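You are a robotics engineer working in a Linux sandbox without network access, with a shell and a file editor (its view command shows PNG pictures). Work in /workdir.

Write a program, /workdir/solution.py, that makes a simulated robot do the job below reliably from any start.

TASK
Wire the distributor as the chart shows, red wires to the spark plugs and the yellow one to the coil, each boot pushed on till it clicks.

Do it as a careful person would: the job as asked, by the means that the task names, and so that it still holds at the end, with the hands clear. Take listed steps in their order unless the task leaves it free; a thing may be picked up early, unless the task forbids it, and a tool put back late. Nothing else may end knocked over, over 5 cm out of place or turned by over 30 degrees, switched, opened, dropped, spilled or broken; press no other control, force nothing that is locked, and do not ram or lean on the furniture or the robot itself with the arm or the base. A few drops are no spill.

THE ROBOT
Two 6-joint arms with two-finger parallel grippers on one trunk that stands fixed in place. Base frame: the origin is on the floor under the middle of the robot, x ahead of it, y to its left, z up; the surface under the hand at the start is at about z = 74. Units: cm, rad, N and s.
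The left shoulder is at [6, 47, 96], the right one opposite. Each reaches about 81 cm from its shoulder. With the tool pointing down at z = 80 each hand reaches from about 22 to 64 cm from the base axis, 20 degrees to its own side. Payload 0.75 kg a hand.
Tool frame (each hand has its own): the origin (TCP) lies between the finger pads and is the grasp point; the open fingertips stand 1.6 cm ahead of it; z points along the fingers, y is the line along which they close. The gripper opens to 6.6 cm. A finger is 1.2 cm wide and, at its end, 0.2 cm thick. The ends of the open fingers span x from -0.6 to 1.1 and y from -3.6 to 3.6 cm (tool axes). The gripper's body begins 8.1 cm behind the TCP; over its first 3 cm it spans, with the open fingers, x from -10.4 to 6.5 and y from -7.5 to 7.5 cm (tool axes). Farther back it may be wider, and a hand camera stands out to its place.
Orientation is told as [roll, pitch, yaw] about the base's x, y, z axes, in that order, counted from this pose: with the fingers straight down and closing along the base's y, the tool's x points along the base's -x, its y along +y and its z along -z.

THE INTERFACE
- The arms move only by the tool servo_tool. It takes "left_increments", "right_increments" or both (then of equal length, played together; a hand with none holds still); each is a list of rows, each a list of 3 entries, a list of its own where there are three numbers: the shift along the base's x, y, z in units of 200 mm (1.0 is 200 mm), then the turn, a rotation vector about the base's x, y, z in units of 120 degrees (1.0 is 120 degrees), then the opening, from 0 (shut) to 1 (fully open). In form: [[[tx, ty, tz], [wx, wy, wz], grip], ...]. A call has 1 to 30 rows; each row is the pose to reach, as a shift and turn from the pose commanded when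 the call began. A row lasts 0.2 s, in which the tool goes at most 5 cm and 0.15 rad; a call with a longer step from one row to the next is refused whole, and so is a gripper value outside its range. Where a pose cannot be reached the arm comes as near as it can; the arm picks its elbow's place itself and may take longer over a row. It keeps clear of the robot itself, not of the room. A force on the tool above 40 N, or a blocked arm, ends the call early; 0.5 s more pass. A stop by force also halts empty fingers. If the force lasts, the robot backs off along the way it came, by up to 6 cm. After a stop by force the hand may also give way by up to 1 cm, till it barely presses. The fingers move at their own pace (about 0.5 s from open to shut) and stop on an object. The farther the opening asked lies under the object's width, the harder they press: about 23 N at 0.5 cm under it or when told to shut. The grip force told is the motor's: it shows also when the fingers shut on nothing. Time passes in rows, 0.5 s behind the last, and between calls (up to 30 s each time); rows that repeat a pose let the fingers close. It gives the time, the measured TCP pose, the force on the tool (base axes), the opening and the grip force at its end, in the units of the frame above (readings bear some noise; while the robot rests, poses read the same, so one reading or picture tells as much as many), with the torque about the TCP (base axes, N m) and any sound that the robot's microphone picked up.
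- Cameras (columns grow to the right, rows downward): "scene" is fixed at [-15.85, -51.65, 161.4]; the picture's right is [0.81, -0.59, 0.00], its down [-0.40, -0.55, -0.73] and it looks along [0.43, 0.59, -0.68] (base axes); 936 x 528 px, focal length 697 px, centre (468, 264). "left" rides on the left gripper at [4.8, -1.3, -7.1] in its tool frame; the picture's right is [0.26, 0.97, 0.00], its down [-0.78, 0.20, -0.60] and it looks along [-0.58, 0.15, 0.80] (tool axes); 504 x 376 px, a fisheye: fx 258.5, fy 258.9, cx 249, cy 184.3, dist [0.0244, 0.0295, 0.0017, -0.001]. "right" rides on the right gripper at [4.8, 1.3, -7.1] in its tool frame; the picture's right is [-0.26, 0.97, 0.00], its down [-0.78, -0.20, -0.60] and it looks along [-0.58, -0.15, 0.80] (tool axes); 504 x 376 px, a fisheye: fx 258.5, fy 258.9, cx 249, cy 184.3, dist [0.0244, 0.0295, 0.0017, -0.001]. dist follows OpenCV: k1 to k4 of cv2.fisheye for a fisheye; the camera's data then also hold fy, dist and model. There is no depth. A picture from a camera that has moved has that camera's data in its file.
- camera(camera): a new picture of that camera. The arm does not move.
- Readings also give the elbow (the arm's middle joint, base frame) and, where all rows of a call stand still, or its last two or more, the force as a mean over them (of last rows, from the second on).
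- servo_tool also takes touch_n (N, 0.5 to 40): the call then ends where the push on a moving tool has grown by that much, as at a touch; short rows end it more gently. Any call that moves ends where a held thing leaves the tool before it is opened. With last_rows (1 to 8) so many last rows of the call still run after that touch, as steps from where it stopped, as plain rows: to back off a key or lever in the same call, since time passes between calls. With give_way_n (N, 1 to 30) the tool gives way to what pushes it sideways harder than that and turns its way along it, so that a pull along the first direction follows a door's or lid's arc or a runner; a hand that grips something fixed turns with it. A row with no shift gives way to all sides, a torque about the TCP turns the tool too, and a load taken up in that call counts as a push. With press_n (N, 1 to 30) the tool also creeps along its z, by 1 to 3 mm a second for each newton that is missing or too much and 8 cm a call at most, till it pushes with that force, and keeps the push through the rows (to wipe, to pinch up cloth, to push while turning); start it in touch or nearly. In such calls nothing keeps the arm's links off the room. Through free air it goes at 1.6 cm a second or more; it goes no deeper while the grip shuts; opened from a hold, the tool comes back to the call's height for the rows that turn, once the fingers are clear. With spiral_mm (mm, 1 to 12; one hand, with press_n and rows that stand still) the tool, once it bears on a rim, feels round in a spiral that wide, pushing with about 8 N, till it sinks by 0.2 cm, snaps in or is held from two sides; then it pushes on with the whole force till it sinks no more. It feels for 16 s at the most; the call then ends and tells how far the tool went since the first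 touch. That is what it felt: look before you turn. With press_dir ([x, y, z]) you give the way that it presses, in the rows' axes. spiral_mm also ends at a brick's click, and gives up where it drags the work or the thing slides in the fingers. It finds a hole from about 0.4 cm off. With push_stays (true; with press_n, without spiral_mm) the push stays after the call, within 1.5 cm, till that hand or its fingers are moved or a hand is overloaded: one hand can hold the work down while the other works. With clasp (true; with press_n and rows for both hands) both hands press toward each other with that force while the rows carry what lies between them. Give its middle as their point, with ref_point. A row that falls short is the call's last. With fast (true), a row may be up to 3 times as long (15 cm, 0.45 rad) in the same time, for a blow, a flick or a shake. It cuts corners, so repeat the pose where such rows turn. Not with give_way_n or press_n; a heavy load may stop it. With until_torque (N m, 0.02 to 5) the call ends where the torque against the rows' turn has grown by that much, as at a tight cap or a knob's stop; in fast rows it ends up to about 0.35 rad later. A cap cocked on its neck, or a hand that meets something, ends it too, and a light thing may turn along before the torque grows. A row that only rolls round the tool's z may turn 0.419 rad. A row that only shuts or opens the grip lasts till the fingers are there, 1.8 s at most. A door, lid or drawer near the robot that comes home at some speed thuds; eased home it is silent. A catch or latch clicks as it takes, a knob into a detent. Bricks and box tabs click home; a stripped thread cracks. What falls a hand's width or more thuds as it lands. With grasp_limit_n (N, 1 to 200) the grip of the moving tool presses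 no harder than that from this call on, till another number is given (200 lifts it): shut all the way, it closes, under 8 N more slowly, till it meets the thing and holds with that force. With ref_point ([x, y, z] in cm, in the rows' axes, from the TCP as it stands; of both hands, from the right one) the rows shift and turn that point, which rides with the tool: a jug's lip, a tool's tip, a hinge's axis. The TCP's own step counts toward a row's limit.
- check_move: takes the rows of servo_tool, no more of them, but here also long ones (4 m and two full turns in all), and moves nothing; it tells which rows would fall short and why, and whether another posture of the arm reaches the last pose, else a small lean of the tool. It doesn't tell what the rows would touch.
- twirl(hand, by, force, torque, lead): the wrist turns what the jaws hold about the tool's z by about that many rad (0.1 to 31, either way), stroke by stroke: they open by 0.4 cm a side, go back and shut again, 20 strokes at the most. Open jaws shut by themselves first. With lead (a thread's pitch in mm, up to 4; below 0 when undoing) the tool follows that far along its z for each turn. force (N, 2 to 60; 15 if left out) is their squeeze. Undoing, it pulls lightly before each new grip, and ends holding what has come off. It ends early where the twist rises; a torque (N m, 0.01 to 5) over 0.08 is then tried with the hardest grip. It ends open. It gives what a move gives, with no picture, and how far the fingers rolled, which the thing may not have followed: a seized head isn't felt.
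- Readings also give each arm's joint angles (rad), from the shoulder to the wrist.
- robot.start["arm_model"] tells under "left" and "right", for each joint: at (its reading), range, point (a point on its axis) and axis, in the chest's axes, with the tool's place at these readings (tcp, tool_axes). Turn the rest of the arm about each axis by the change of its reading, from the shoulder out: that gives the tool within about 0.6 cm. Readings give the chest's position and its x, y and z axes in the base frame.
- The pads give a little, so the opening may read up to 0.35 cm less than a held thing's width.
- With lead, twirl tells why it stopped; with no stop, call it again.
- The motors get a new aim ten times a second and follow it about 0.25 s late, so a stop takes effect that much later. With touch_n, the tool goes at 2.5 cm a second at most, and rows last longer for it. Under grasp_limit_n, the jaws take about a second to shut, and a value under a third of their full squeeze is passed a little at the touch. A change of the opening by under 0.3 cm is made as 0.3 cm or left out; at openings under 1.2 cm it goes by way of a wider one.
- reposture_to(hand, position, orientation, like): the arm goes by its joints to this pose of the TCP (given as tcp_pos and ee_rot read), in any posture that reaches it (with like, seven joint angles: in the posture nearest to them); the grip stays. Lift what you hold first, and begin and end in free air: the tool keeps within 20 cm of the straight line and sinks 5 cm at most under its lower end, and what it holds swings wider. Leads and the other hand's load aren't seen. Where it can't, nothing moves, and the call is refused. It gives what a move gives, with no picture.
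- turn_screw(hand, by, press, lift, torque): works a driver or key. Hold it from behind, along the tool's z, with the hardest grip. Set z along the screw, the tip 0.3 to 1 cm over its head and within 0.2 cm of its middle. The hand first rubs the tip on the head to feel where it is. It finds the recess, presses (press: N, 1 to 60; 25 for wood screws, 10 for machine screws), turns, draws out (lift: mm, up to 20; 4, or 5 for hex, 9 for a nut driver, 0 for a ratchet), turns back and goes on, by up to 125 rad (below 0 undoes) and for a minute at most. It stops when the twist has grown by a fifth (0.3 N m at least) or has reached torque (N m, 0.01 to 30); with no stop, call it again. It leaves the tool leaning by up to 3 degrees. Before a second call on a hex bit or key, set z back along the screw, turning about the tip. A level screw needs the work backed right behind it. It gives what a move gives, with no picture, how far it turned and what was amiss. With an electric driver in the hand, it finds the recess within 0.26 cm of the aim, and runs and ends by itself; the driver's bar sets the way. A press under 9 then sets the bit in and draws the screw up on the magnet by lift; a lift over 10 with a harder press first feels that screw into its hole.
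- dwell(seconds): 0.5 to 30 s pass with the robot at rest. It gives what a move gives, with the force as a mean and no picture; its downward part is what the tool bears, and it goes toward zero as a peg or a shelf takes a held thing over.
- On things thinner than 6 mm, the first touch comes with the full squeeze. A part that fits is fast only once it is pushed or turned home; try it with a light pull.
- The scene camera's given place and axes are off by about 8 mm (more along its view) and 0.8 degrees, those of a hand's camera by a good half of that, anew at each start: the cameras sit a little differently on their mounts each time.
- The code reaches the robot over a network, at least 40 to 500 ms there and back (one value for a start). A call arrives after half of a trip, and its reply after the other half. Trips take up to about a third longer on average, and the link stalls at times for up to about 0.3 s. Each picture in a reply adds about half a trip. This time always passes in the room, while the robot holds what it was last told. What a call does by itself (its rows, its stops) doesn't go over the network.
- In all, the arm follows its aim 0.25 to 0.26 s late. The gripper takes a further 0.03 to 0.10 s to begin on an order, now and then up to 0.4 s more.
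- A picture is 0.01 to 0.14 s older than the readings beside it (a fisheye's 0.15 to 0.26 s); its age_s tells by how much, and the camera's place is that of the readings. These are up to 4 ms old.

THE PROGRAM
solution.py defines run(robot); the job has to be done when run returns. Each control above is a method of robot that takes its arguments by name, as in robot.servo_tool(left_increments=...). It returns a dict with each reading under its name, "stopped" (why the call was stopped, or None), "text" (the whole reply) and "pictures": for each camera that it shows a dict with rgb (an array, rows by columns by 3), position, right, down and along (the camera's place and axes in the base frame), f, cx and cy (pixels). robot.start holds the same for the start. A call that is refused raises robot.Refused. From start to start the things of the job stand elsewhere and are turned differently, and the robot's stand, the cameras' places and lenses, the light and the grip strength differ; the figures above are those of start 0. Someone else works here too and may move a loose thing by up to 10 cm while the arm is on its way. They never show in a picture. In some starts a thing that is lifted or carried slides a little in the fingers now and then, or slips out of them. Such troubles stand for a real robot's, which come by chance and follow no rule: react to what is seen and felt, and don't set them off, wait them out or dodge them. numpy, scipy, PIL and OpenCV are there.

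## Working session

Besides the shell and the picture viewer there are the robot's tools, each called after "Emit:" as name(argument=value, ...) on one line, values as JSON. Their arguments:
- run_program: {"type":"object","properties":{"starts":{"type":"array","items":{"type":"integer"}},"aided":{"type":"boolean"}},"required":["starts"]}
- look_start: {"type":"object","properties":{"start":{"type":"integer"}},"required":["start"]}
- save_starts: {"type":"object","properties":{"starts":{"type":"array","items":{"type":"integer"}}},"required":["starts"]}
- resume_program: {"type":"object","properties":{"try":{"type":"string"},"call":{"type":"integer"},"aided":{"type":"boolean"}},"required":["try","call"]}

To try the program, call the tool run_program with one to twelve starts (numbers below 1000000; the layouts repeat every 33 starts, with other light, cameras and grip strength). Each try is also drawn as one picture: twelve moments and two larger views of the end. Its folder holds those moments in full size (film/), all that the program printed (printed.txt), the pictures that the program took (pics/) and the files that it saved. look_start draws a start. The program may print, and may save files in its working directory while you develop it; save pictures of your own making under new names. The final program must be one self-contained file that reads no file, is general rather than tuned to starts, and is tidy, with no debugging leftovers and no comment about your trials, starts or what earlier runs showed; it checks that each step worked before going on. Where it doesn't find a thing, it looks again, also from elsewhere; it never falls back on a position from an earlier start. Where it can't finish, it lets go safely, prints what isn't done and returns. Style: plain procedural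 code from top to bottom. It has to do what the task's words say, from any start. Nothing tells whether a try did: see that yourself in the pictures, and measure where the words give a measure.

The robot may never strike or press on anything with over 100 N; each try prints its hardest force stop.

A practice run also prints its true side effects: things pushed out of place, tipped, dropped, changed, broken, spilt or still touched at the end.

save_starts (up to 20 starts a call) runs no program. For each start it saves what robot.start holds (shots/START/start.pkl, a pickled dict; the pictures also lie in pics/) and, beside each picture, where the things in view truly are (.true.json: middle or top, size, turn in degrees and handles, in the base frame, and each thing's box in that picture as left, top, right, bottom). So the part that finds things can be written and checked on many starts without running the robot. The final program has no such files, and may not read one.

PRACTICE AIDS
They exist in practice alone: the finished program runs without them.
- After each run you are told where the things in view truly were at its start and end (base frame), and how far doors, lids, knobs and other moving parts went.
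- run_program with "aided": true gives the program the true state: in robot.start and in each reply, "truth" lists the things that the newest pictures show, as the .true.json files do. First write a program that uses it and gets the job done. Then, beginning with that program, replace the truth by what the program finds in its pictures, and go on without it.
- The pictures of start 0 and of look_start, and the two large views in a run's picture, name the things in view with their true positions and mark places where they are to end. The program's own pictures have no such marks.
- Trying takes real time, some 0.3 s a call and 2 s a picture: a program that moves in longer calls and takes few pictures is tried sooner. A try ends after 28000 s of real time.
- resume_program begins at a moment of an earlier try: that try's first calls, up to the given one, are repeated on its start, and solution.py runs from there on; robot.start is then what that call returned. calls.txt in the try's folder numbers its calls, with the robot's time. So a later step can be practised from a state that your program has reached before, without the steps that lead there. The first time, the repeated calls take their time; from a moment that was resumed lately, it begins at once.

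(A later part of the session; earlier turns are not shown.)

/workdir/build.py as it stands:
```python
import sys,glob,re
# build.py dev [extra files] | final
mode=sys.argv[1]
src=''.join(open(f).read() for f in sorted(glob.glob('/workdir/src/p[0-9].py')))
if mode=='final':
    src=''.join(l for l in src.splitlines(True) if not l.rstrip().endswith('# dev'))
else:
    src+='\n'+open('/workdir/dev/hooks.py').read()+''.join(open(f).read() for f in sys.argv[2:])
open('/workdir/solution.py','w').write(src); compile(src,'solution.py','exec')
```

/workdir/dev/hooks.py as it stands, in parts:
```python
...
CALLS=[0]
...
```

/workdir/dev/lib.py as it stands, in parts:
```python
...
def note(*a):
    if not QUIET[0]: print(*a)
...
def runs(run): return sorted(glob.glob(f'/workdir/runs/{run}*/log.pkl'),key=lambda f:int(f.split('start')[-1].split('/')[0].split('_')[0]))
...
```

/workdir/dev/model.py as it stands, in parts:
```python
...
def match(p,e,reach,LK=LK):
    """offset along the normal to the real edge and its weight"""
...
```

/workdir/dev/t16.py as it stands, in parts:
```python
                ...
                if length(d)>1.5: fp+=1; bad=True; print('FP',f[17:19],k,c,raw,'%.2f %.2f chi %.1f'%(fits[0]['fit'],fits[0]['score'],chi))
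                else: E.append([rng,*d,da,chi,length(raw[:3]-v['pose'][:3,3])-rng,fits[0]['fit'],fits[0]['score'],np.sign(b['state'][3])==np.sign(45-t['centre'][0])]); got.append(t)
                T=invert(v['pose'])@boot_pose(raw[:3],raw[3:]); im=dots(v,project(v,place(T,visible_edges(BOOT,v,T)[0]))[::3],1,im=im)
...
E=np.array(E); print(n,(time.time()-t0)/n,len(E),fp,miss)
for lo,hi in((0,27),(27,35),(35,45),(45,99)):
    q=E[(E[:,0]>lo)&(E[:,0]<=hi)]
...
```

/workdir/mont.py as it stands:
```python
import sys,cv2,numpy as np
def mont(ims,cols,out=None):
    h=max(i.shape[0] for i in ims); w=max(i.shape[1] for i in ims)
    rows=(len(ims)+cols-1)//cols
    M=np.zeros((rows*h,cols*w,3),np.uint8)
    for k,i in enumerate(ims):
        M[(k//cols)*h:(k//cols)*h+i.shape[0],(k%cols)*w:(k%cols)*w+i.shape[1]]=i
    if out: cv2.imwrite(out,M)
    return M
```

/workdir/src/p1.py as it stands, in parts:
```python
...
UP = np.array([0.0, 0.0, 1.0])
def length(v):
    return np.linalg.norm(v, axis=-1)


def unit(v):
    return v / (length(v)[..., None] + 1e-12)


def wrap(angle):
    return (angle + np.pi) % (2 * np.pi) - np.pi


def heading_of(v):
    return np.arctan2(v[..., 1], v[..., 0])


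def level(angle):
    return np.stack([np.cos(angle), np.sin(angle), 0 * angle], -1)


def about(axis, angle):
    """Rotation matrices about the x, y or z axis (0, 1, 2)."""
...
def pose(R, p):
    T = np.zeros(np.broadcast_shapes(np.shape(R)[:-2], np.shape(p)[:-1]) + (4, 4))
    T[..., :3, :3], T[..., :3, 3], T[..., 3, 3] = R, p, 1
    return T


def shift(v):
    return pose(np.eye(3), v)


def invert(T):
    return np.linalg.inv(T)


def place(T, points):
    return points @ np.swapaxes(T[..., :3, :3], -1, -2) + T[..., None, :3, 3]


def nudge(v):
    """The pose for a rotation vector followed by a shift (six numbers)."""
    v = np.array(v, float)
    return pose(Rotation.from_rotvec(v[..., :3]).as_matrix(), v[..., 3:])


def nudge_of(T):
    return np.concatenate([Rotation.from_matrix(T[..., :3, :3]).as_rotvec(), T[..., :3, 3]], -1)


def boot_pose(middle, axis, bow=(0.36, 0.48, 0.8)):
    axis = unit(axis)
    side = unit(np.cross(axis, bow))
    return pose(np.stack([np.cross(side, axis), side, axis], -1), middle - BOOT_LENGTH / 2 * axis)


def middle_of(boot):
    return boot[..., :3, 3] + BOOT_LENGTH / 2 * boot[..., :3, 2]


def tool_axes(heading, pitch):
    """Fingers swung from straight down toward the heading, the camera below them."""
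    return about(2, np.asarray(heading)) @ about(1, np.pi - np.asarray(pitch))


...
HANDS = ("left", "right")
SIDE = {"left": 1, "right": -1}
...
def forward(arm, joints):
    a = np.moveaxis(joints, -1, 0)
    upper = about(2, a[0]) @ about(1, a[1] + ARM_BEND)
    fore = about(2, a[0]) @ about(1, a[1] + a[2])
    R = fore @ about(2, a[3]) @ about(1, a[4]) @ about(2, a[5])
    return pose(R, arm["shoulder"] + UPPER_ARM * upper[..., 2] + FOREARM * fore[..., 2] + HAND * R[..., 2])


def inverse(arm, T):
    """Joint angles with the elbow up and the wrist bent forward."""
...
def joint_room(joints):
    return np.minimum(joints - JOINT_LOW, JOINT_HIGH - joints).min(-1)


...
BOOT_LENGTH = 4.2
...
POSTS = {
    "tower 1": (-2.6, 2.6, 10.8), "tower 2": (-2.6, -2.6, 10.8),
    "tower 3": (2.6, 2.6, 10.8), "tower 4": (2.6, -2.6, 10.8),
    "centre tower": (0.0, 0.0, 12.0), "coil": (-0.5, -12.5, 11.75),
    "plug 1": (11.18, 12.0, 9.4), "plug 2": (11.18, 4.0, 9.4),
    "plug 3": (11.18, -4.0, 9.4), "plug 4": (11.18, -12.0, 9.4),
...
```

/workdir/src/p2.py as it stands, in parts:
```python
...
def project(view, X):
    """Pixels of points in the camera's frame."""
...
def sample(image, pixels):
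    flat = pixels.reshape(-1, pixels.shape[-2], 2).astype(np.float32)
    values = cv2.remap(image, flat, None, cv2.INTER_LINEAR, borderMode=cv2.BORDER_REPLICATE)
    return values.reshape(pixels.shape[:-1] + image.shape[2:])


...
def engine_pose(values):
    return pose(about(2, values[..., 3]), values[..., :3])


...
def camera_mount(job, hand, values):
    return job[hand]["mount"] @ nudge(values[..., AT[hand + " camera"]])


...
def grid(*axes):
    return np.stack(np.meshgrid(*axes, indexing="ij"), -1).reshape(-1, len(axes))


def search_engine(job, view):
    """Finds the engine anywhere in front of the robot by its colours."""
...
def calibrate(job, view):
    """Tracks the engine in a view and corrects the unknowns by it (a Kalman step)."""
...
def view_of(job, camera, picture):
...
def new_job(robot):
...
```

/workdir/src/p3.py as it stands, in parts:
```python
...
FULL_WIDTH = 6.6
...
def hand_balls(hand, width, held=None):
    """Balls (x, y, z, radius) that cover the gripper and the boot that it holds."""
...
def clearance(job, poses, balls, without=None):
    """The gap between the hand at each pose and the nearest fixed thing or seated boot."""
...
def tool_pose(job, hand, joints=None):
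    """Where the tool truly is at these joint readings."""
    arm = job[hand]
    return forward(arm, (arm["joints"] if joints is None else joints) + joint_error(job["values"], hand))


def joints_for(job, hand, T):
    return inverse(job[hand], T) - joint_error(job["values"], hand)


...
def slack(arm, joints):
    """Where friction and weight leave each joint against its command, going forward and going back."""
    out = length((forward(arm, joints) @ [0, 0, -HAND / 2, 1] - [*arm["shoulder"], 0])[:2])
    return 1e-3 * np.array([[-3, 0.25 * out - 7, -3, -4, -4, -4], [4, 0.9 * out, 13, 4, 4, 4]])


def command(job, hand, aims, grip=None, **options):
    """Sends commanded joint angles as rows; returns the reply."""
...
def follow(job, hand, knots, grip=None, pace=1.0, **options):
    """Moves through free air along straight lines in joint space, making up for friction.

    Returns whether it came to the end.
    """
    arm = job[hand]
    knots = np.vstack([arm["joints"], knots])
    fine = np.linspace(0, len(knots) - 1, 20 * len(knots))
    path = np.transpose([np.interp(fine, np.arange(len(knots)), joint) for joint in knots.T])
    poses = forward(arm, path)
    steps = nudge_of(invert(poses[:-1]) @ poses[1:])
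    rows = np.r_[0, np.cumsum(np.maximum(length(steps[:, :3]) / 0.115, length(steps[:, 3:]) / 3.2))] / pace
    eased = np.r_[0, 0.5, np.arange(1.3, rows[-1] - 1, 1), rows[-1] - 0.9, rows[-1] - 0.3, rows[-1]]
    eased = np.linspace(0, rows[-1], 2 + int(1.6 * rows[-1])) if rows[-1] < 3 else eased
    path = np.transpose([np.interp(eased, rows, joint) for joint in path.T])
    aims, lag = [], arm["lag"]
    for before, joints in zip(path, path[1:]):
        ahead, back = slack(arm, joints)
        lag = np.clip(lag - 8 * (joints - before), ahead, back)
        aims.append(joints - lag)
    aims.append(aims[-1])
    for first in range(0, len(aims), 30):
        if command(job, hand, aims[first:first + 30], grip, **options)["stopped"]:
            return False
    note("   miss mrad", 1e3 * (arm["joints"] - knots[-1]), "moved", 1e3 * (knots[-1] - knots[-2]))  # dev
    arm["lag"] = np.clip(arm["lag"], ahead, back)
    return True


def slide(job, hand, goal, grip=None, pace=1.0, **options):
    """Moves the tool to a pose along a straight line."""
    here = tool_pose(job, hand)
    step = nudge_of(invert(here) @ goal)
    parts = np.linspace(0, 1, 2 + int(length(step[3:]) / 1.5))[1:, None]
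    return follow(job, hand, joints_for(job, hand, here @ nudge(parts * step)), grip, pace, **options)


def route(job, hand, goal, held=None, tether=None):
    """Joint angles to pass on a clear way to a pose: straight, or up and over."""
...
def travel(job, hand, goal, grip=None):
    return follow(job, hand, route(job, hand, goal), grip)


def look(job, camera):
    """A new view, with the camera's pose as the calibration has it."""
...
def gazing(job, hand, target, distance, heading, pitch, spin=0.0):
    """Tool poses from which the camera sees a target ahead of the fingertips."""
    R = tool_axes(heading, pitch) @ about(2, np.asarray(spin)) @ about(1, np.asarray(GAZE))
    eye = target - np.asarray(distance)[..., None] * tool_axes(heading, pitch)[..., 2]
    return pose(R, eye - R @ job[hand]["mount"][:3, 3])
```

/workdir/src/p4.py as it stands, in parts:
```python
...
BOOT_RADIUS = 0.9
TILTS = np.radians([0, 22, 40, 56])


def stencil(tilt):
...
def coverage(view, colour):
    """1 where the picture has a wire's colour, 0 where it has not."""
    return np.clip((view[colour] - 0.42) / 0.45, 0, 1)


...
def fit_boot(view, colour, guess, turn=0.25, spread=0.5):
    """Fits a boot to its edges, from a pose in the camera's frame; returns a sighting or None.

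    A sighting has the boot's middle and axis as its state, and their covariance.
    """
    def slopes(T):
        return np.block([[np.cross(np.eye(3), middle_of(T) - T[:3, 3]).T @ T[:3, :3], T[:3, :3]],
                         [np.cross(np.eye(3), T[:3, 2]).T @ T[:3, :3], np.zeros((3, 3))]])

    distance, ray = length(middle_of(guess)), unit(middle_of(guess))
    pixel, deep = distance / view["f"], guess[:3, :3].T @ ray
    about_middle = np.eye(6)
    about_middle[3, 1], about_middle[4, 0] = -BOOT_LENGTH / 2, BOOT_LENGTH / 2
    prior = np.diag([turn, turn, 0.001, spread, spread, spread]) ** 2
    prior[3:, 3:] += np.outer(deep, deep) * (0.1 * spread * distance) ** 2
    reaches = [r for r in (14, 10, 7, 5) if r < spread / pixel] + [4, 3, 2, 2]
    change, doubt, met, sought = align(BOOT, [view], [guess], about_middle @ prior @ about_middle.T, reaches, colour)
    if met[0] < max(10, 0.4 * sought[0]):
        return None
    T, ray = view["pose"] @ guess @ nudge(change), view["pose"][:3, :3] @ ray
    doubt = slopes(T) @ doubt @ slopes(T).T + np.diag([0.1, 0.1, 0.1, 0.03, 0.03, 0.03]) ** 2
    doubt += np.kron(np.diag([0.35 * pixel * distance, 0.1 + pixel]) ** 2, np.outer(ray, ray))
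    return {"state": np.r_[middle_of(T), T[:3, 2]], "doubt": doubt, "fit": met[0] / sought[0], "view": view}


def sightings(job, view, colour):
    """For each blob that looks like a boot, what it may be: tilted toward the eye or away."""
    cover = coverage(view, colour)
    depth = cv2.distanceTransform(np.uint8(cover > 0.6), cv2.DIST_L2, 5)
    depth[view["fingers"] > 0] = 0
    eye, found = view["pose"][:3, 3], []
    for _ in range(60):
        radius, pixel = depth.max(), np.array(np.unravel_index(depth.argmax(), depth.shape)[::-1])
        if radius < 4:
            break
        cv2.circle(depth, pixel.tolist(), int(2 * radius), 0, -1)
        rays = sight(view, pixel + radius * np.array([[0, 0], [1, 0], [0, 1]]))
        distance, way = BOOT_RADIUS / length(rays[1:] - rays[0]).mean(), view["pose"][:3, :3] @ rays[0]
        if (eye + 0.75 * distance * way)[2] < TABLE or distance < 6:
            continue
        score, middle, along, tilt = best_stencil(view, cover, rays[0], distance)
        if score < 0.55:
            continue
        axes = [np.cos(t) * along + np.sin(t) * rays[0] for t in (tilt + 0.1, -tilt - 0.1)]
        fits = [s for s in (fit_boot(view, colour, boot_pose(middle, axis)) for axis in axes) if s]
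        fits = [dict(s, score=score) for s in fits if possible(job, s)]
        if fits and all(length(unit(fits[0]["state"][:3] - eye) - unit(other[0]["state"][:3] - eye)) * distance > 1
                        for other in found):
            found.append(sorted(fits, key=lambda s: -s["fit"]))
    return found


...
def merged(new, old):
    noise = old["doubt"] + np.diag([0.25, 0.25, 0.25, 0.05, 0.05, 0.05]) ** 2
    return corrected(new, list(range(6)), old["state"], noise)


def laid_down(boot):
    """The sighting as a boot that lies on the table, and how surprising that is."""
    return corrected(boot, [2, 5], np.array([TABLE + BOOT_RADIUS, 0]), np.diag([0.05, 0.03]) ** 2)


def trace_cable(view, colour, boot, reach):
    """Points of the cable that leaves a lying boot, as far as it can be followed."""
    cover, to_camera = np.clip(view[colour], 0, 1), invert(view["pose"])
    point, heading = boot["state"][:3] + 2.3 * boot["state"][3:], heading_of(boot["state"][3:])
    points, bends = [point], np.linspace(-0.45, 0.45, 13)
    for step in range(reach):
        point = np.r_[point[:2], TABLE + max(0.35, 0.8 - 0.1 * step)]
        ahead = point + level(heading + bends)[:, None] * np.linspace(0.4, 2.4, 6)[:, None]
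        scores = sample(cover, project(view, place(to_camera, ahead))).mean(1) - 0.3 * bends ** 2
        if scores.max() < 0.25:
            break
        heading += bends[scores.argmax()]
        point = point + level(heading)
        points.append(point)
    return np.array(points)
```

```bash
cd /workdir && python - <<'EOF'
s=open('src/p4.py').read()
s=s.replace('''TILTS = np.radians([0, 22, 40, 56])
''','''TILTS = np.radians([0, 22, 40, 56])
YELLOW_PARTS = np.array([(0, 6.4, 5.1), (-0.5, -12.5, 7.0)])  # the vacuum unit and the coil's label
''')
s=s.replace('''        score, middle, along, tilt = best_stencil''','''        parts = place(engine_pose(job["values"]), YELLOW_PARTS) - eye
        if colour == "yellow" and length(np.cross(parts, way)).min() < 3.2:
            continue
        score, middle, along, tilt = best_stencil''')
s=s.replace("if score < 0.55:","if score < 0.68:")
open('src/p4.py','w').write(s)
s=open('dev/t16.py').read()
s=s.replace("E.append([rng,*d,da","E.append([rng,d@b['state'][3:],d[0],d[1],runs('012').index(f),da")
s=s[:s.index('for lo,hi')]+'''q=E[E[:,0]<36]; print('axial',q[:,1].mean(),q[:,1].std())
for i in range(11):
    r=q[q[:,4]==i]; print(i,len(r),r[:,2:4].mean(0),r[:,2:4].std(0))
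print('range',q[:,7].mean(),q[:,7].std(),np.percentile(q[:,6],[50,90,99]))
mont([cv2.resize(i,None,fx=.75,fy=.75,interpolation=cv2.INTER_AREA) for i in ims],4,'../v/a.png')
'''
open('dev/t16.py','w').write(s)
EOF
cd dev; python t16.py 2>&1 | tail -40
```

```text
FP _s 0 yellow [63.13 -0.63 87.15 -0.76 -0.65 -0.09] 0.67 0.72 chi 426.5
FP _s 8 yellow [63.68 -8.91 87.22  0.71 -0.69 -0.14] 0.46 0.73 chi 312.6
FP _s 0 yellow [67.64  9.97 87.47 -0.77 -0.64 -0.02] 0.54 0.82 chi 432.1
FP _s 8 red [52.91 52.19 74.42 -0.33  0.87 -0.37] 0.96 0.98 chi 0.9
FP _s 8 yellow [73.7   2.95 87.61  0.04 -0.98 -0.18] 0.74 0.79 chi 385.3
FP _s 4 red [ 15.15 -19.24  69.88  -0.77  -0.53  -0.35] 0.81 0.82 chi 6.3
FP _s 3 red [60.94 34.07 70.14 -0.88 -0.11  0.47] 0.59 0.80 chi 13.1
miss _s 14 [56.3, -16.0, 74.9] 34.98365228064454
FP _s 9 red [13.12 31.05 68.52 -0.12  0.97 -0.2 ] 0.91 0.69 chi 8.0
119 0.20094609060207336 323 8 1
axial 0.044302087195461845 0.5170873388680207
0 16 [-0.36  0.12] [0.46 0.19]
1 21 [-0.16 -0.5 ] [0.24 0.22]
2 19 [ 0.83 -0.39] [0.46 0.11]
3 14 [0.25 0.21] [0.16 0.18]
4 17 [-0.34  0.44] [0.24 0.15]
5 13 [-0.48  0.12] [0.22 0.17]
6 16 [-0.22 -0.19] [0.57 0.22]
7 12 [-0.03  0.51] [0.12 0.14]
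8 16 [-0.62  0.38] [0.49 0.29]
9 14 [-0.09 -0.27] [0.21 0.21]
10 16 [ 0.07 -0.01] [0.16 0.12]
range -0.1226204912840039 1.4130105467508431 [ 1.3   5.27 15.45]
```

View /workdir/v/a.png

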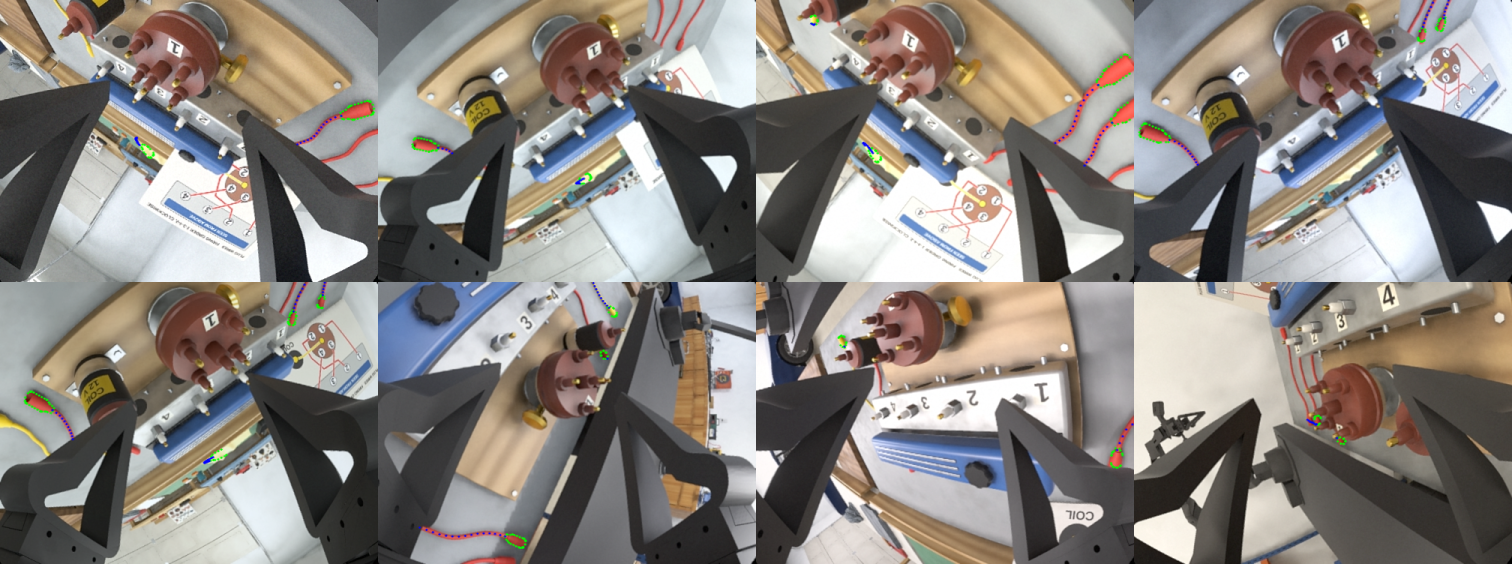

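```bash
cd /workdir && python - <<'EOF'
s=open('src/p4.py').read()
s=s.replace("or distance < 6:","or not 6 < distance < 48:")
s=s.replace('''"fit": met[0] / sought[0], "view": view}''','''"fit": met[0] / sought[0],
            "view": view, "colour": colour}''')
s=s.replace('''def trace_cable(view, colour, boot, reach):
    """Points of the cable that leaves a lying boot, as far as it can be followed."""
    cover, to_camera = np.clip(view[colour], 0, 1), invert(view["pose"])
''','''def trace_cable(boot, reach):
    """Points of the cable that leaves a lying boot, as far as it can be followed."""
    view = boot["view"]
    cover, to_camera = np.clip(view[boot["colour"]], 0, 1), invert(view["pose"])
''')
open('src/p4.py','w').write(s)
s=open('src/p3.py').read()
a=s.index('    rows = np.r_[0, np.cumsum'); b=s.index('    aims, lag = [], arm["lag"]')
s=s[:a]+'''    rows = np.max([length(steps[:, :3]) / 0.115, length(steps[:, 3:]) / 3.2, length(np.diff(path, axis=0)) / 0.17], 0)
    rows = np.r_[0, np.cumsum(rows)] / pace
    ticks = np.arange(np.ceil(min(rows[-1] + 3, 2.5 * np.sqrt(rows[-1]) + rows[-1]) + 0.01)) + 0.5
    speed = np.minimum(np.minimum(ticks / 2, ticks[::-1] / 4), 1)
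    path = np.transpose([np.interp(np.r_[0, np.cumsum(speed)] / speed.sum() * rows[-1], rows, joint) for joint in path.T])
'''+s[b:]
s=s.replace('''    aims.append(aims[-1])
''','''    aims += [aims[-1]] * (1 + (len(aims) > 6))
''')
s=s.replace('''note("   miss mrad", 1e3 * (arm["joints"] - knots[-1]), "moved", 1e3 * (knots[-1] - knots[-2]))''','''note("   miss", forward(arm, arm["joints"])[:3, 3] - forward(arm, knots[-1])[:3, 3], "mrad", np.round(1e3 * (arm["joints"] - knots[-1])), "moved", np.round(1e3 * (knots[-1] - knots[0])), "at", knots[-1])''')
open('src/p3.py','w').write(s)
EOF
cat > src/p5.py <<'EOF'


# ------------------------------------------------------------------ planning

SPINS = np.radians(np.arange(0, 360, 10))
READY_WIDTH, RELEASE_WIDTH = 3.4, 2.9
STANDOFF = 6.0
OUT_OF_QUESTION = 25


def post_pose(job, post):
    return engine_pose(job["values"]) @ shift(POSTS[post])


def backed(T, distance):
    return T @ shift([0, 0, -distance])


def strain(joints):
    """The cost of working near a joint's limit, or with the elbow or wrist nearly straight."""
    return (150 * np.maximum(0.1 - joint_room(joints), 0) + 4 * np.maximum(0.85 - joints[..., 2], 0)
            + 4 * np.maximum(0.45 - joints[..., 4], 0))


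def seat_costs(job, hand, held, post):
    """The cost of seating held boots, and the joint angles, for each spin about the post."""
    tools = post_pose(job, post) @ pose(about(2, SPINS), 0 * UP) @ invert(held)[..., None, :, :]
    raised = shift(4 * UP) @ tools
    joints, balls = joints_for(job, hand, raised), hand_balls(hand, RELEASE_WIDTH)
    gap = np.minimum(clearance(job, tools, balls, post), clearance(job, backed(tools, 2), balls, post))
    cost = strain(joints) + strain(joints_for(job, hand, tools))
    return cost + 3 * np.maximum(1.2 - gap, 0) ** 2 + 40 * np.maximum(0.1 - gap, 0), joints


def bow_costs(job, hand, step):
    """The cost of each spin: a first end should let the wire hang clear, a second one not twist it."""
    if step["other"] not in job["seated"]:
        return (wrap(SPINS - SIDE[hand] * np.pi / 2) / 0.4) ** 2
    across = heading_of(np.subtract(POSTS[step["post"]], POSTS[step["other"]]))
    return (wrap(SPINS - 2 * across - np.pi + job["seated"][step["other"]]) / 1.3) ** 2


def resting_pose(boot):
    lying, surprise = laid_down(boot)
    state = (lying if surprise < 12 else boot)["state"]
    return boot_pose(state[:3], state[3:], boot["bow"])


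def plan_grasp(job, hand, boot, step):
    """The best way to hold a boot, from where it can also be seated: its cost and the pose in the hand."""
    slant, depth = grid(np.radians([40, 47, 55, 63]), [0.3, 0.7, 1.02]).T
    holds = pose(about(1, slant + np.pi), [0.2, 0, 0] + depth[:, None] * UP) @ shift(-1.45 * UP)
    held = holds[:, None] @ pose(about(2, SPINS), 0 * UP)
    tools = resting_pose(boot) @ invert(held)
    joints, balls = joints_for(job, hand, backed(tools, STANDOFF)), hand_balls(hand, READY_WIDTH)
    gap = np.minimum(clearance(job, tools, balls), clearance(job, backed(tools, 3), balls))
    cost = strain(joints) + strain(joints_for(job, hand, tools)) + 0.1 * length(joints - job[hand]["joints"])
    cost += 2 * np.maximum(0.8 - gap, 0) + 150 * np.maximum(0.12 - gap, 0)
    cost += (depth + 3 * np.abs(slant - 0.85))[:, None]
    if laid_down(boot)[1] < 12:
        tips = place(invert(boot["view"]["pose"]) @ tools, grid([-0.5, 0.2, 0.9], [-2.1, -1.6, 1.6, 2.1], [1.4]))
        pixels = project(boot["view"], tips)
        cost += 12 * sum(sample(coverage(boot["view"], colour), pixels).mean(-1) for colour in ("red", "yellow"))
    seating, there = seat_costs(job, hand, holds, step["post"])
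    spins = np.arange(len(SPINS))
    onward = seating[:, None] + bow_costs(job, hand, step)[(spins[:, None] + spins) % len(SPINS)]
    cost += (onward + 0.3 * length(there[:, None] - joints[:, :, None])).min(-1)
    best = np.unravel_index(cost.argmin(), cost.shape)
    note("  plan", hand, boot["state"], "cost %.1f slant %.0f depth %.1f roll %d gap %.2f" % (cost[best], np.degrees(slant[best[0]]), depth[best[0]], best[1] * 10, gap[best]))  # dev
    return cost[best], held[best]


def look_at(job, hand, target, distance, heading, pitch):
    """Looks at a place from as near to the given direction as the arm allows."""
    turn, lean, farther = grid(np.arange(-1.5, 1.6, 0.25), np.arange(0, 1.2, 0.15), [-4, 0, 5, 10]).T
    tools = gazing(job, hand, target, distance + farther, heading + turn, lean)
    cost = strain(joints_for(job, hand, tools)) + np.abs(turn) + 3 * np.abs(lean - pitch) + 0.15 * np.abs(farther)
    cost += 5 * np.maximum(4 - clearance(job, tools, hand_balls(hand, FULL_WIDTH)), 0)
    if cost.min() < OUT_OF_QUESTION:
        travel(job, hand, tools[cost.argmin()], 1.0)
    return look(job, hand)
EOF
cat > src/p6.py <<'EOF'


# ------------------------------------------------------------------- actions

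STIFFNESS = 100 * np.array([200, 200, 300, 150, 150, 150])  # N cm/rad


def park(job, hand):
    rest = pose(tool_axes(0, 0.2), [33, 47 * SIDE[hand], 108])
    if length(tool_pose(job, hand)[:3, 3] - rest[:3, 3]) > 4:
        travel(job, hand, rest, 1.0)


def set_grip(job, hand, width):
    arm = job[hand]
    return command(job, hand, [arm["joints"] - arm["lag"]] * 2, width / FULL_WIDTH)


def free_boots(job, view, colour):
    """The boots in a view that are on no post, each as the list of what it may be."""
    eye = view["pose"][:3, 3]
    taken = np.array([middle_of(post_pose(job, post)) for post in job["seated"]]).reshape(-1, 3) - eye

    def free(boot):
        offset = boot["state"][:3] - eye
        return not np.any((length(np.cross(taken, unit(offset))) < 1.2) & (np.abs(length(taken) / length(offset) - 1) < 0.25))

    return [fits for fits in sightings(job, view, colour) if free(fits[0])]


def with_bow(job, fits, step):
    """Settles on what a blob is, and on the side to which its cable bows."""
    boot = min(fits, key=lambda s: laid_down(s)[1])
    lying, surprise = laid_down(boot)
    if surprise < 12:
        return dict(boot, bow=trace_cable(lying, 11)[-1] - lying["state"][:3])
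    boot = max(fits, key=lambda s: s["fit"] + 0.3 * s["state"][5])
    bow = middle_of(post_pose(job, step["other"])) - boot["state"][:3] if step["other"] in job["seated"] else -UP
    return dict(boot, bow=bow)


def see_again(job, hand, boot, step):
    """Looks at a boot anew; returns it (or None), and whether it is where it was."""
    blobs = free_boots(job, look(job, hand), boot["colour"])
    matches = [merged(s, boot) for fits in blobs for s in fits]
    if matches and min(surprise for _, surprise in matches) < 25:
        again, surprise = min(matches, key=lambda match: match[1] - 20 * match[0]["fit"])
        note("  again", again["state"], "surprise %.1f fit %.2f lying %.1f" % (surprise, again["fit"], laid_down(again)[1]), true_near(again["state"][:3]))  # dev
        return dict(again, bow=boot["bow"]), True
    near = [fits for fits in blobs if length(fits[0]["state"][:3] - boot["state"][:3]) < 3.2]
    note("  moved?", [(s["state"], round(x)) for s, x in matches], true_near(boot["state"][:3]))  # dev
    return (with_bow(job, near[0], step) if near else None), False


def boot_in_hand(job, hand, colour, held):
    """Measures how the boot sits between the fingers; None if it is not there."""
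    if not 1.3 < job[hand]["width"] < 2.1:
        return None
    view = look(job, hand)
    to_camera, best = invert(camera_mount(job, hand, job["values"])), None
    for pivot, slip in ((0, 0), (0.35, 0), (-0.35, 0), (0, 0.9), (0, -0.9), (0.7, 0), (-0.7, 0)):
        grip = shift((held @ [0, 0, 1.45, 1])[:3])
        guess = grip @ nudge([0, pivot, 0, 0, 0, 0]) @ invert(grip) @ held @ shift(slip * UP)
        boot = fit_boot(view, colour, to_camera @ guess, 0.15, 0.4)
        if boot and (best is None or boot["fit"] > best["fit"]):
            best = boot
        if best and best["fit"] > 0.8:
            break
    if best is None:
        return None
    tool = view["pose"] @ to_camera
    held = invert(tool) @ boot_pose(best["state"][:3], best["state"][3:], (tool @ held)[:3, 0])
    note("  held mouth", held[:3, 3], "axis", held[:3, 2], "fit %.2f" % best["fit"], "world", best["state"], true_near(best["state"][:3]))  # dev
    return held


def pick(job, hand, boot, step):
    """Homes in on a boot and grips it; returns its pose in the hand, or None."""
    held, steady, close = None, False, False
    for _ in range(9):
        if not steady:
            if close:
                slide(job, hand, backed(tool_pose(job, hand), STANDOFF))
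            cost, held = plan_grasp(job, hand, boot, step)
            if cost > OUT_OF_QUESTION:
                return None
        goal = resting_pose(boot) @ invert(held)
        off = nudge_of(invert(tool_pose(job, hand)) @ goal)
        note("  off", off)  # dev
        if steady and close and length(off[:3]) < 0.15 and length(off[3:] / [0.35, 0.4, 0.15]) < 1:
            set_grip(job, hand, 0)
            held = boot_in_hand(job, hand, boot["colour"], held)
            if held is not None and job[hand]["width"] > 1.62:
                return held
            break
        close = steady and length(off[:3]) < 0.35 and length(off[3:5]) < 2.5 and off[5] < STANDOFF + 3
        if close:
            if job[hand]["grip"] > READY_WIDTH / FULL_WIDTH:
                set_grip(job, hand, READY_WIDTH)
            if not slide(job, hand, goal, pace=0.5):
                break
        elif not travel(job, hand, backed(goal, STANDOFF), 1.0):
            break
        boot, steady = see_again(job, hand, boot, step)
        if boot is None:
            break
    if close:
        let_go(job, hand)
    return None


def let_go(job, hand):
    set_grip(job, hand, RELEASE_WIDTH)
    slide(job, hand, backed(tool_pose(job, hand), STANDOFF), pace=0.6)


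def push_home(job, hand):
    """Pushes straight down in steps of some newtons, and eases off; returns whether it clicked."""
    arm = job[hand]
    here = tool_pose(job, hand)[:3, 3]
    lever = (tool_pose(job, hand, arm["joints"] + 1e-4 * np.eye(6))[:, 2, 3] - here[2]) / 1e-4
    clicked = False
    for _ in range(7):
        aim = arm["joints"] - arm["lag"] - 3 * lever / STIFFNESS
        reply = command(job, hand, [aim])
        clicked = "snap" in reply["text"] or "click" in reply["text"]
        note("   push", tool_pose(job, hand)[:3, 3] - here, true_near(here))  # dev
        if clicked or reply["stopped"] or arm["force"][2] > 32:
            break
    command(job, hand, [arm["joints"] - slack(arm, arm["joints"]).mean(0)] * 2)
    return clicked


def seat(job, hand, held, step):
    """Carries a held boot to its post and pushes it on; returns whether it clicked."""
    post = step["post"]
    cost, joints = seat_costs(job, hand, held, post)
    cost += bow_costs(job, hand, step) + 0.3 * length(joints - job[hand]["joints"])
    spin = SPINS[cost.argmin()]
    note("  seat", post, "spin %.0f cost %.1f" % (np.degrees(spin), cost.min()), joints[cost.argmin()])  # dev

    def over(height):
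        return post_pose(job, post) @ pose(about(2, spin), height * UP) @ invert(held)

    tether = (post_pose(job, step["other"]) @ [0, 0, BOOT_LENGTH + 2, 1])[:3] if step["other"] in job["seated"] else None
    follow(job, hand, route(job, hand, over(4.2), held, tether), pace=0.7)
    pushes = 0
    for _ in range(24):
        held = boot_in_hand(job, hand, step["colour"], held)
        if held is None:
            return False
        boot = invert(post_pose(job, post)) @ tool_pose(job, hand) @ held
        aside, height, lean = length(boot[:2, 3]), boot[2, 3], length(boot[:2, 2])
        note("  over", boot[:3, 3], "lean", boot[:2, 2])  # dev
        if height < 1.6 and aside < 0.3 and lean < 0.25:
            slide(job, hand, over(0.4), pace=0.3)
            if push_home(job, hand):
                job["seated"][post] = spin
                boot_in_hand(job, hand, step["colour"], held)  # dev
                return True
            pushes += 1
            if pushes == 3:
                return False
            goal = shift(2.5 * UP) @ tool_pose(job, hand)
        elif height < 2.1:
            goal = shift((2.6 - height) * UP) @ tool_pose(job, hand)
        elif aside > 0.6 or lean > 0.15:
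            goal = over(3.4)
        else:
            goal = over(1.2 if height < 2.9 and aside < 0.15 else 2.4)
        slide(job, hand, goal, pace=0.4)
    return False
EOF
cat > src/p7.py <<'EOF'


# ----------------------------------------------------------------------- job

# The chart: colour, tower and where that wire goes; and the hand on whose side it is.
WIRES = [("red", "tower 4", "plug 4", "right"), ("red", "tower 3", "plug 3", "left"),
         ("yellow", "centre tower", "coil", "right"), ("red", "tower 2", "plug 2", "left"),
         ("red", "tower 1", "plug 1", "left")]
CALIBRATION_VIEWS = np.radians([(-15, 58, -30), (-90, 58, 90), (-45, 45, 120), (-90, 45, -60), (-120, 45, 120)])


def on_engine(job, x, y, z):
    return (engine_pose(job["values"]) @ [x, y, z, 1])[:3]


def find_engine(job):
    """Looks with the scene camera, then with the hands from high up, till the engine is found."""
    for camera, y in (("scene", 0), ("left", 12), ("right", 0), ("left", 0), ("right", 12)):
        if camera in HANDS:
            lookout = gazing(job, camera, np.array([40, y, 80]), 38, -0.5 * SIDE[camera], 0.3)
            follow(job, camera, inverse(job[camera], lookout))
        view = view_of(job, camera, job["robot"].camera(camera=camera)["pictures"][camera])
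        search_engine(job, view)
        found = calibrate(job, view)
        if camera in HANDS:
            follow(job, camera, inverse(job[camera], pose(tool_axes(0, 0.2), [33, 47 * SIDE[camera], 108])))
        if found:
            return True
    return False


def calibrate_arm(job, hand):
    for angles in CALIBRATION_VIEWS * [SIDE[hand], 1, SIDE[hand]]:
        T = gazing(job, hand, on_engine(job, 5, 0, 8), 26, *angles)
        if joint_room(joints_for(job, hand, T)) > 0 and clearance(job, T, hand_balls(hand, FULL_WIDTH)) > 2.5:
            travel(job, hand, T)
            look(job, hand)


def choose_boot(job, step):
    """Looks round for the boot to take next; returns the hand and the boot, or None."""
    hand, other = step["hand"], step["other"]
    if other in job["seated"]:
        x, y, _ = POSTS[other] + 23 * level(job["seated"][other])
        places = [(x, y, 6, 26, 0.6), (x, y, 3, 32, 0.2)]
    else:
        places = [(-6, 30 * SIDE[hand], 0, 32, 0.1), (0, 36 * SIDE[hand], 0, 32, 0.1), (20, 30 * SIDE[hand], 0, 32, 0.2)]
    for x, y, z, distance, pitch in places:
        view = look_at(job, hand, on_engine(job, x, y, z), distance, 0, pitch)
        options = []
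        for fits in free_boots(job, view, step["colour"]):
            boot = with_bow(job, fits, step)
            if other in job["seated"]:
                reach = middle_of(post_pose(job, other)) - boot["state"][:3]
                doubt = 6 * (laid_down(boot)[1] < 12) + 6 * (1 - unit(reach[:2]) @ unit(boot["state"][3:5]))
                doubt += 5 * max(length(reach) - 29, 0)
            else:
                doubt = 0.1 * abs((invert(engine_pose(job["values"])) @ [*boot["state"][:3], 1])[1])
            note("  option", boot["state"], "doubt %.1f" % doubt, "bow", boot["bow"], true_near(boot["state"][:3]))  # dev
            if doubt < 8:
                options.append((doubt + plan_grasp(job, hand, boot, step)[0], boot))
        if options and min(cost for cost, _ in options) < OUT_OF_QUESTION:
            return hand, min(options, key=lambda option: option[0])[1]
    return None


def fit_end(job, step):
    for _ in range(4):
        note("=== step", step, "call", CALLS[0])  # dev
        choice = choose_boot(job, step)
        if choice is None:
            continue
        hand, boot = choice
        held = pick(job, hand, boot, step)
        if held is None:
            continue
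        done = seat(job, hand, held, step)
        let_go(job, hand)
        look(job, hand)  # dev
        look(job, "scene")  # dev
        if done:
            return True
    return False


def run(robot):
    job = new_job(robot)
    for hand in HANDS:
        job[hand]["lag"] = slack(job[hand], job[hand]["joints"]).mean(0)
        follow(job, hand, inverse(job[hand], pose(tool_axes(0, 0.2), [33, 47 * SIDE[hand], 108])), 1.0)
    if not find_engine(job):
        print("The engine was not found; no wire is fitted.")
        return
    for hand in HANDS:
        calibrate_arm(job, hand)
        park(job, hand)
    for colour, tower, end, hand in WIRES:
        for post, other in ((tower, end), (end, tower)):
            if not fit_end(job, {"colour": colour, "post": post, "other": other, "hand": hand}):
                print("Not done:", post)
                break
        park(job, hand)
EOF
cat >> dev/hooks.py <<'EOF'
def true_near(p):
    T=TRUTH[0]
    if not T: return ''
    B=[t for t in (T['things'] if isinstance(T,dict) else T) if 'boot' in t['name'] and 'booster' not in t['name']]
    if not B: return ''
    t=min(B,key=lambda t:length(np.array(t['centre'])-p)); return 'TRUE %s y%d t%d'%(t['centre'],t['yaw'],t['tilt'])
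EOF
echo "def true_near(p): return ''
CALLS=[0]" >> dev/lib.py; python build.py dev
```

```text
(no output)
```

Emit:
run_program(starts=[2], aided=true)

```text
start 2: the program ran to its end; ended at 703 s after 416 calls; force stops 0; side effects: none; picture: runs/013_start2/film.png
truly, at the start (base frame, cm): red plug wire middle [40.3, 31.5, 74.4]; red boot middle [25.7, 27.6, 74.9], turned -84.0 degrees; red boot middle [55.4, 30.9, 74.9], turned -83.0 degrees; red plug wire middle [41.1, 38.5, 74.4]; red boot middle [27.1, 32.7, 74.9], turned -77.0 degrees; red boot middle [56.1, 39.5, 74.9], turned -77.0 degrees; red plug wire middle [42.7, 45.5, 74.4]; red boot middle [28.0, 42.4, 74.9], turned -87.0 degrees; red boot middle [57.8, 43.8, 74.9], turned -87.0 degrees; red plug wire middle [48.6, -12.5, 74.4]; red boot middle [33.5, -11.3, 74.9], turned -85.0 degrees; red boot middle [63.2, -8.7, 74.9], turned -85.0 degrees; yellow coil wire middle [40.6, -23.2, 74.4]; yellow boot middle [26.7, -17.2, 74.9], turned -104.0 degrees; yellow boot middle [55.6, -24.4, 74.9], turned -104.0 degrees; wiring chart middle [74.0, 40.3, 87.3], turned -84.0 degrees
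truly, at the end (base frame, cm): red plug wire middle [35.8, 4.6, 87.9]; red boot middle [39.0, 12.5, 87.0], turned -50.0 degrees; red boot middle [35.3, -9.4, 83.9], turned -56.0 degrees; red plug wire middle [41.1, 17.8, 93.7]; red boot middle [33.9, 12.6, 86.9], turned -93.0 degrees; red boot middle [47.9, 22.0, 85.6], turned 52.0 degrees; red plug wire middle [39.9, 12.4, 93.6]; red boot middle [33.9, 7.4, 87.0], turned -86.0 degrees; red boot middle [47.7, 14.0, 85.5], turned 15.0 degrees; red plug wire middle [48.6, -12.4, 74.4]; red boot middle [33.5, -11.3, 74.9], turned -85.0 degrees; red boot middle [63.2, -8.6, 74.9], turned -86.0 degrees; yellow coil wire middle [43.9, 1.3, 89.5]; yellow boot middle [36.6, 10.0, 88.1], turned -77.0 degrees; yellow boot middle [52.2, -7.9, 80.9], turned 159.0 degrees
Not done: tower 4
Not done: plug 3
Not done: coil
```

View /workdir/runs/013_start2/film.png

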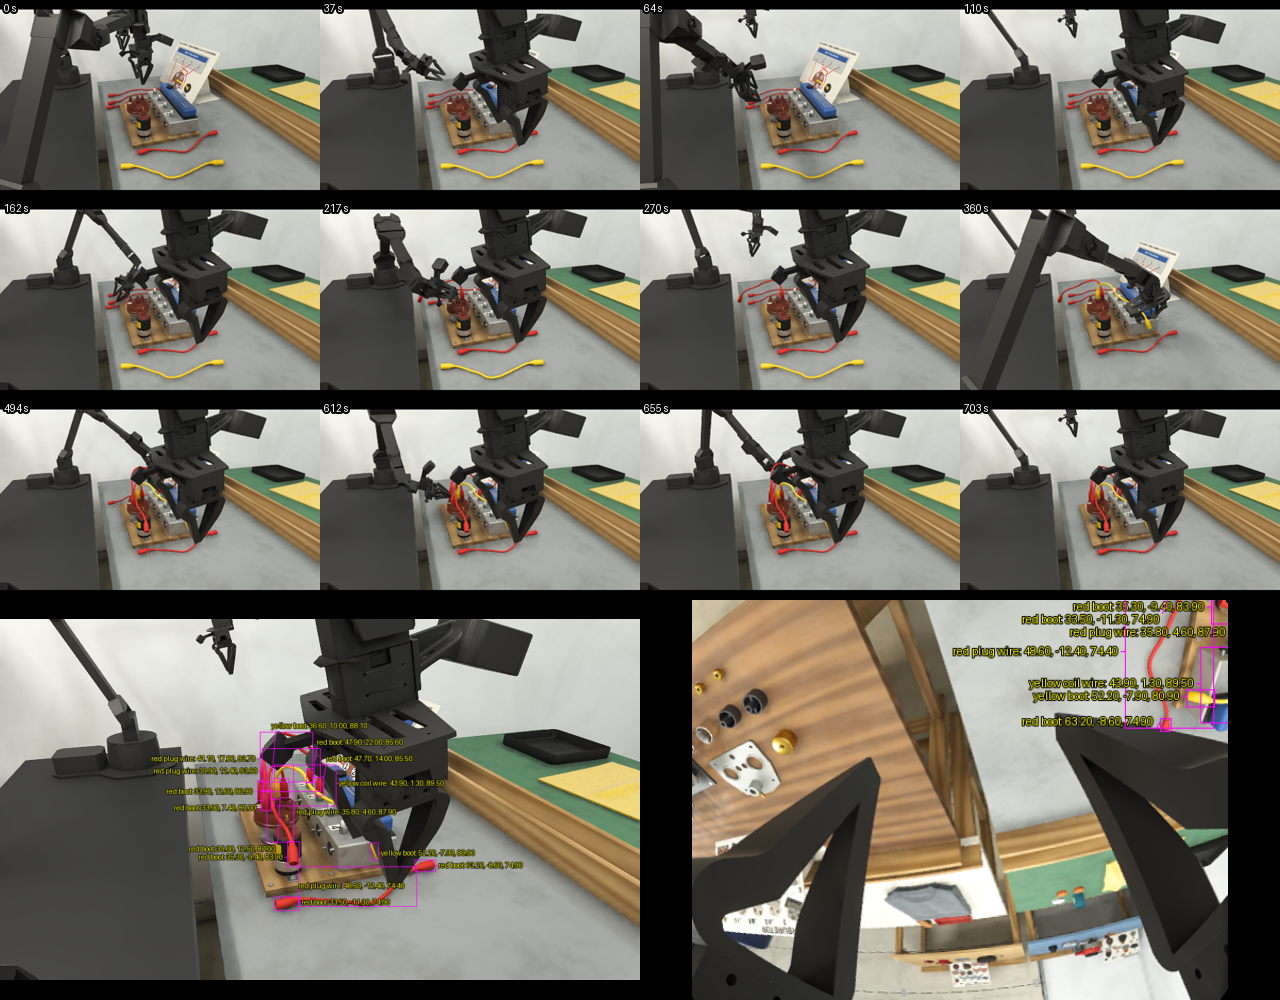

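```bash
cd /workdir; grep -n "===" runs/013_start2/notes.txt | cut -c1-130; awk '/===/{n++} n==1' runs/013_start2/notes.txt | grep -v route | cut -c1-200 | head -40
```

```text
57:=== step {'colour': 'red', 'post': 'tower 4', 'other': 'plug 4', 'hand': 'right'} call 30
70:=== step {'colour': 'red', 'post': 'tower 4', 'other': 'plug 4', 'hand': 'right'} call 36
83:=== step {'colour': 'red', 'post': 'tower 4', 'other': 'plug 4', 'hand': 'right'} call 42
96:=== step {'colour': 'red', 'post': 'tower 4', 'other': 'plug 4', 'hand': 'right'} call 48
112:=== step {'colour': 'red', 'post': 'tower 3', 'other': 'plug 3', 'hand': 'left'} call 55
226:=== step {'colour': 'red', 'post': 'plug 3', 'other': 'tower 3', 'hand': 'left'} call 102
241:=== step {'colour': 'red', 'post': 'plug 3', 'other': 'tower 3', 'hand': 'left'} call 106
317:=== step {'colour': 'red', 'post': 'plug 3', 'other': 'tower 3', 'hand': 'left'} call 131
333:=== step {'colour': 'red', 'post': 'plug 3', 'other': 'tower 3', 'hand': 'left'} call 135
352:=== step {'colour': 'yellow', 'post': 'centre tower', 'other': 'coil', 'hand': 'right'} call 140
414:=== step {'colour': 'yellow', 'post': 'coil', 'other': 'centre tower', 'hand': 'right'} call 168
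456:=== step {'colour': 'yellow', 'post': 'coil', 'other': 'centre tower', 'hand': 'right'} call 185
483:=== step {'colour': 'yellow', 'post': 'coil', 'other': 'centre tower', 'hand': 'right'} call 196
510:=== step {'colour': 'yellow', 'post': 'coil', 'other': 'centre tower', 'hand': 'right'} call 207
540:=== step {'colour': 'red', 'post': 'tower 2', 'other': 'plug 2', 'hand': 'left'} call 219
627:=== step {'colour': 'red', 'post': 'plug 2', 'other': 'tower 2', 'hand': 'left'} call 256
722:=== step {'colour': 'red', 'post': 'tower 1', 'other': 'plug 1', 'hand': 'left'} call 295
871:=== step {'colour': 'red', 'post': 'plug 1', 'other': 'tower 1', 'hand': 'left'} call 361
=== step {'colour': 'red', 'post': 'tower 4', 'other': 'plug 4', 'hand': 'right'} call 30
  cmd right 14 t 113.8 F [-9.2 -9.4 -3.6] w 6.59 None 
   miss [-0.35 -0.04 -0.24] mrad [ 5. -5. 15.  3. -8.  7.] moved [ 753.  505. -184.  139.   15.  721.] at [0.75 0.09 1.75 0.16 1.47 0.78]
  cmd right 7 t 116.3 F [-13.5  -6.   -5.3] w 6.59 None 
   miss [-0.01  0.2   0.11] mrad [ 6.  4. -9. -2.  8.  5.] moved [-228.   43.  -63.  -41.   46. -221.] at [0.53 0.12 1.7  0.12 1.51 0.56]
  option [ 33.45 -12.08  76.22   0.88   0.27  -0.38] doubt 2.2 bow [ 6.94 -0.87 -0.5 ] TRUE [33.5, -11.3, 74.9] y-85 t90
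  plan right [ 33.45 -12.08  76.22   0.88   0.27  -0.38] cost 75.3 slant 55 depth 1.0 roll 270 gap -0.34
  cmd right 12 t 120.0 F [-24.5 -11.9  -7.1] w 6.59 None 
   miss [ 0.24 -0.31  0.06] mrad [ -8.   5. -11.   2.   8.  -9.] moved [ -38.  538. -833.  -76.  162.  -17.] at [0.49 0.67 0.86 0.04 1.68 0.55]
track right blur 2.9 [130] [160] chi2 0.7
```

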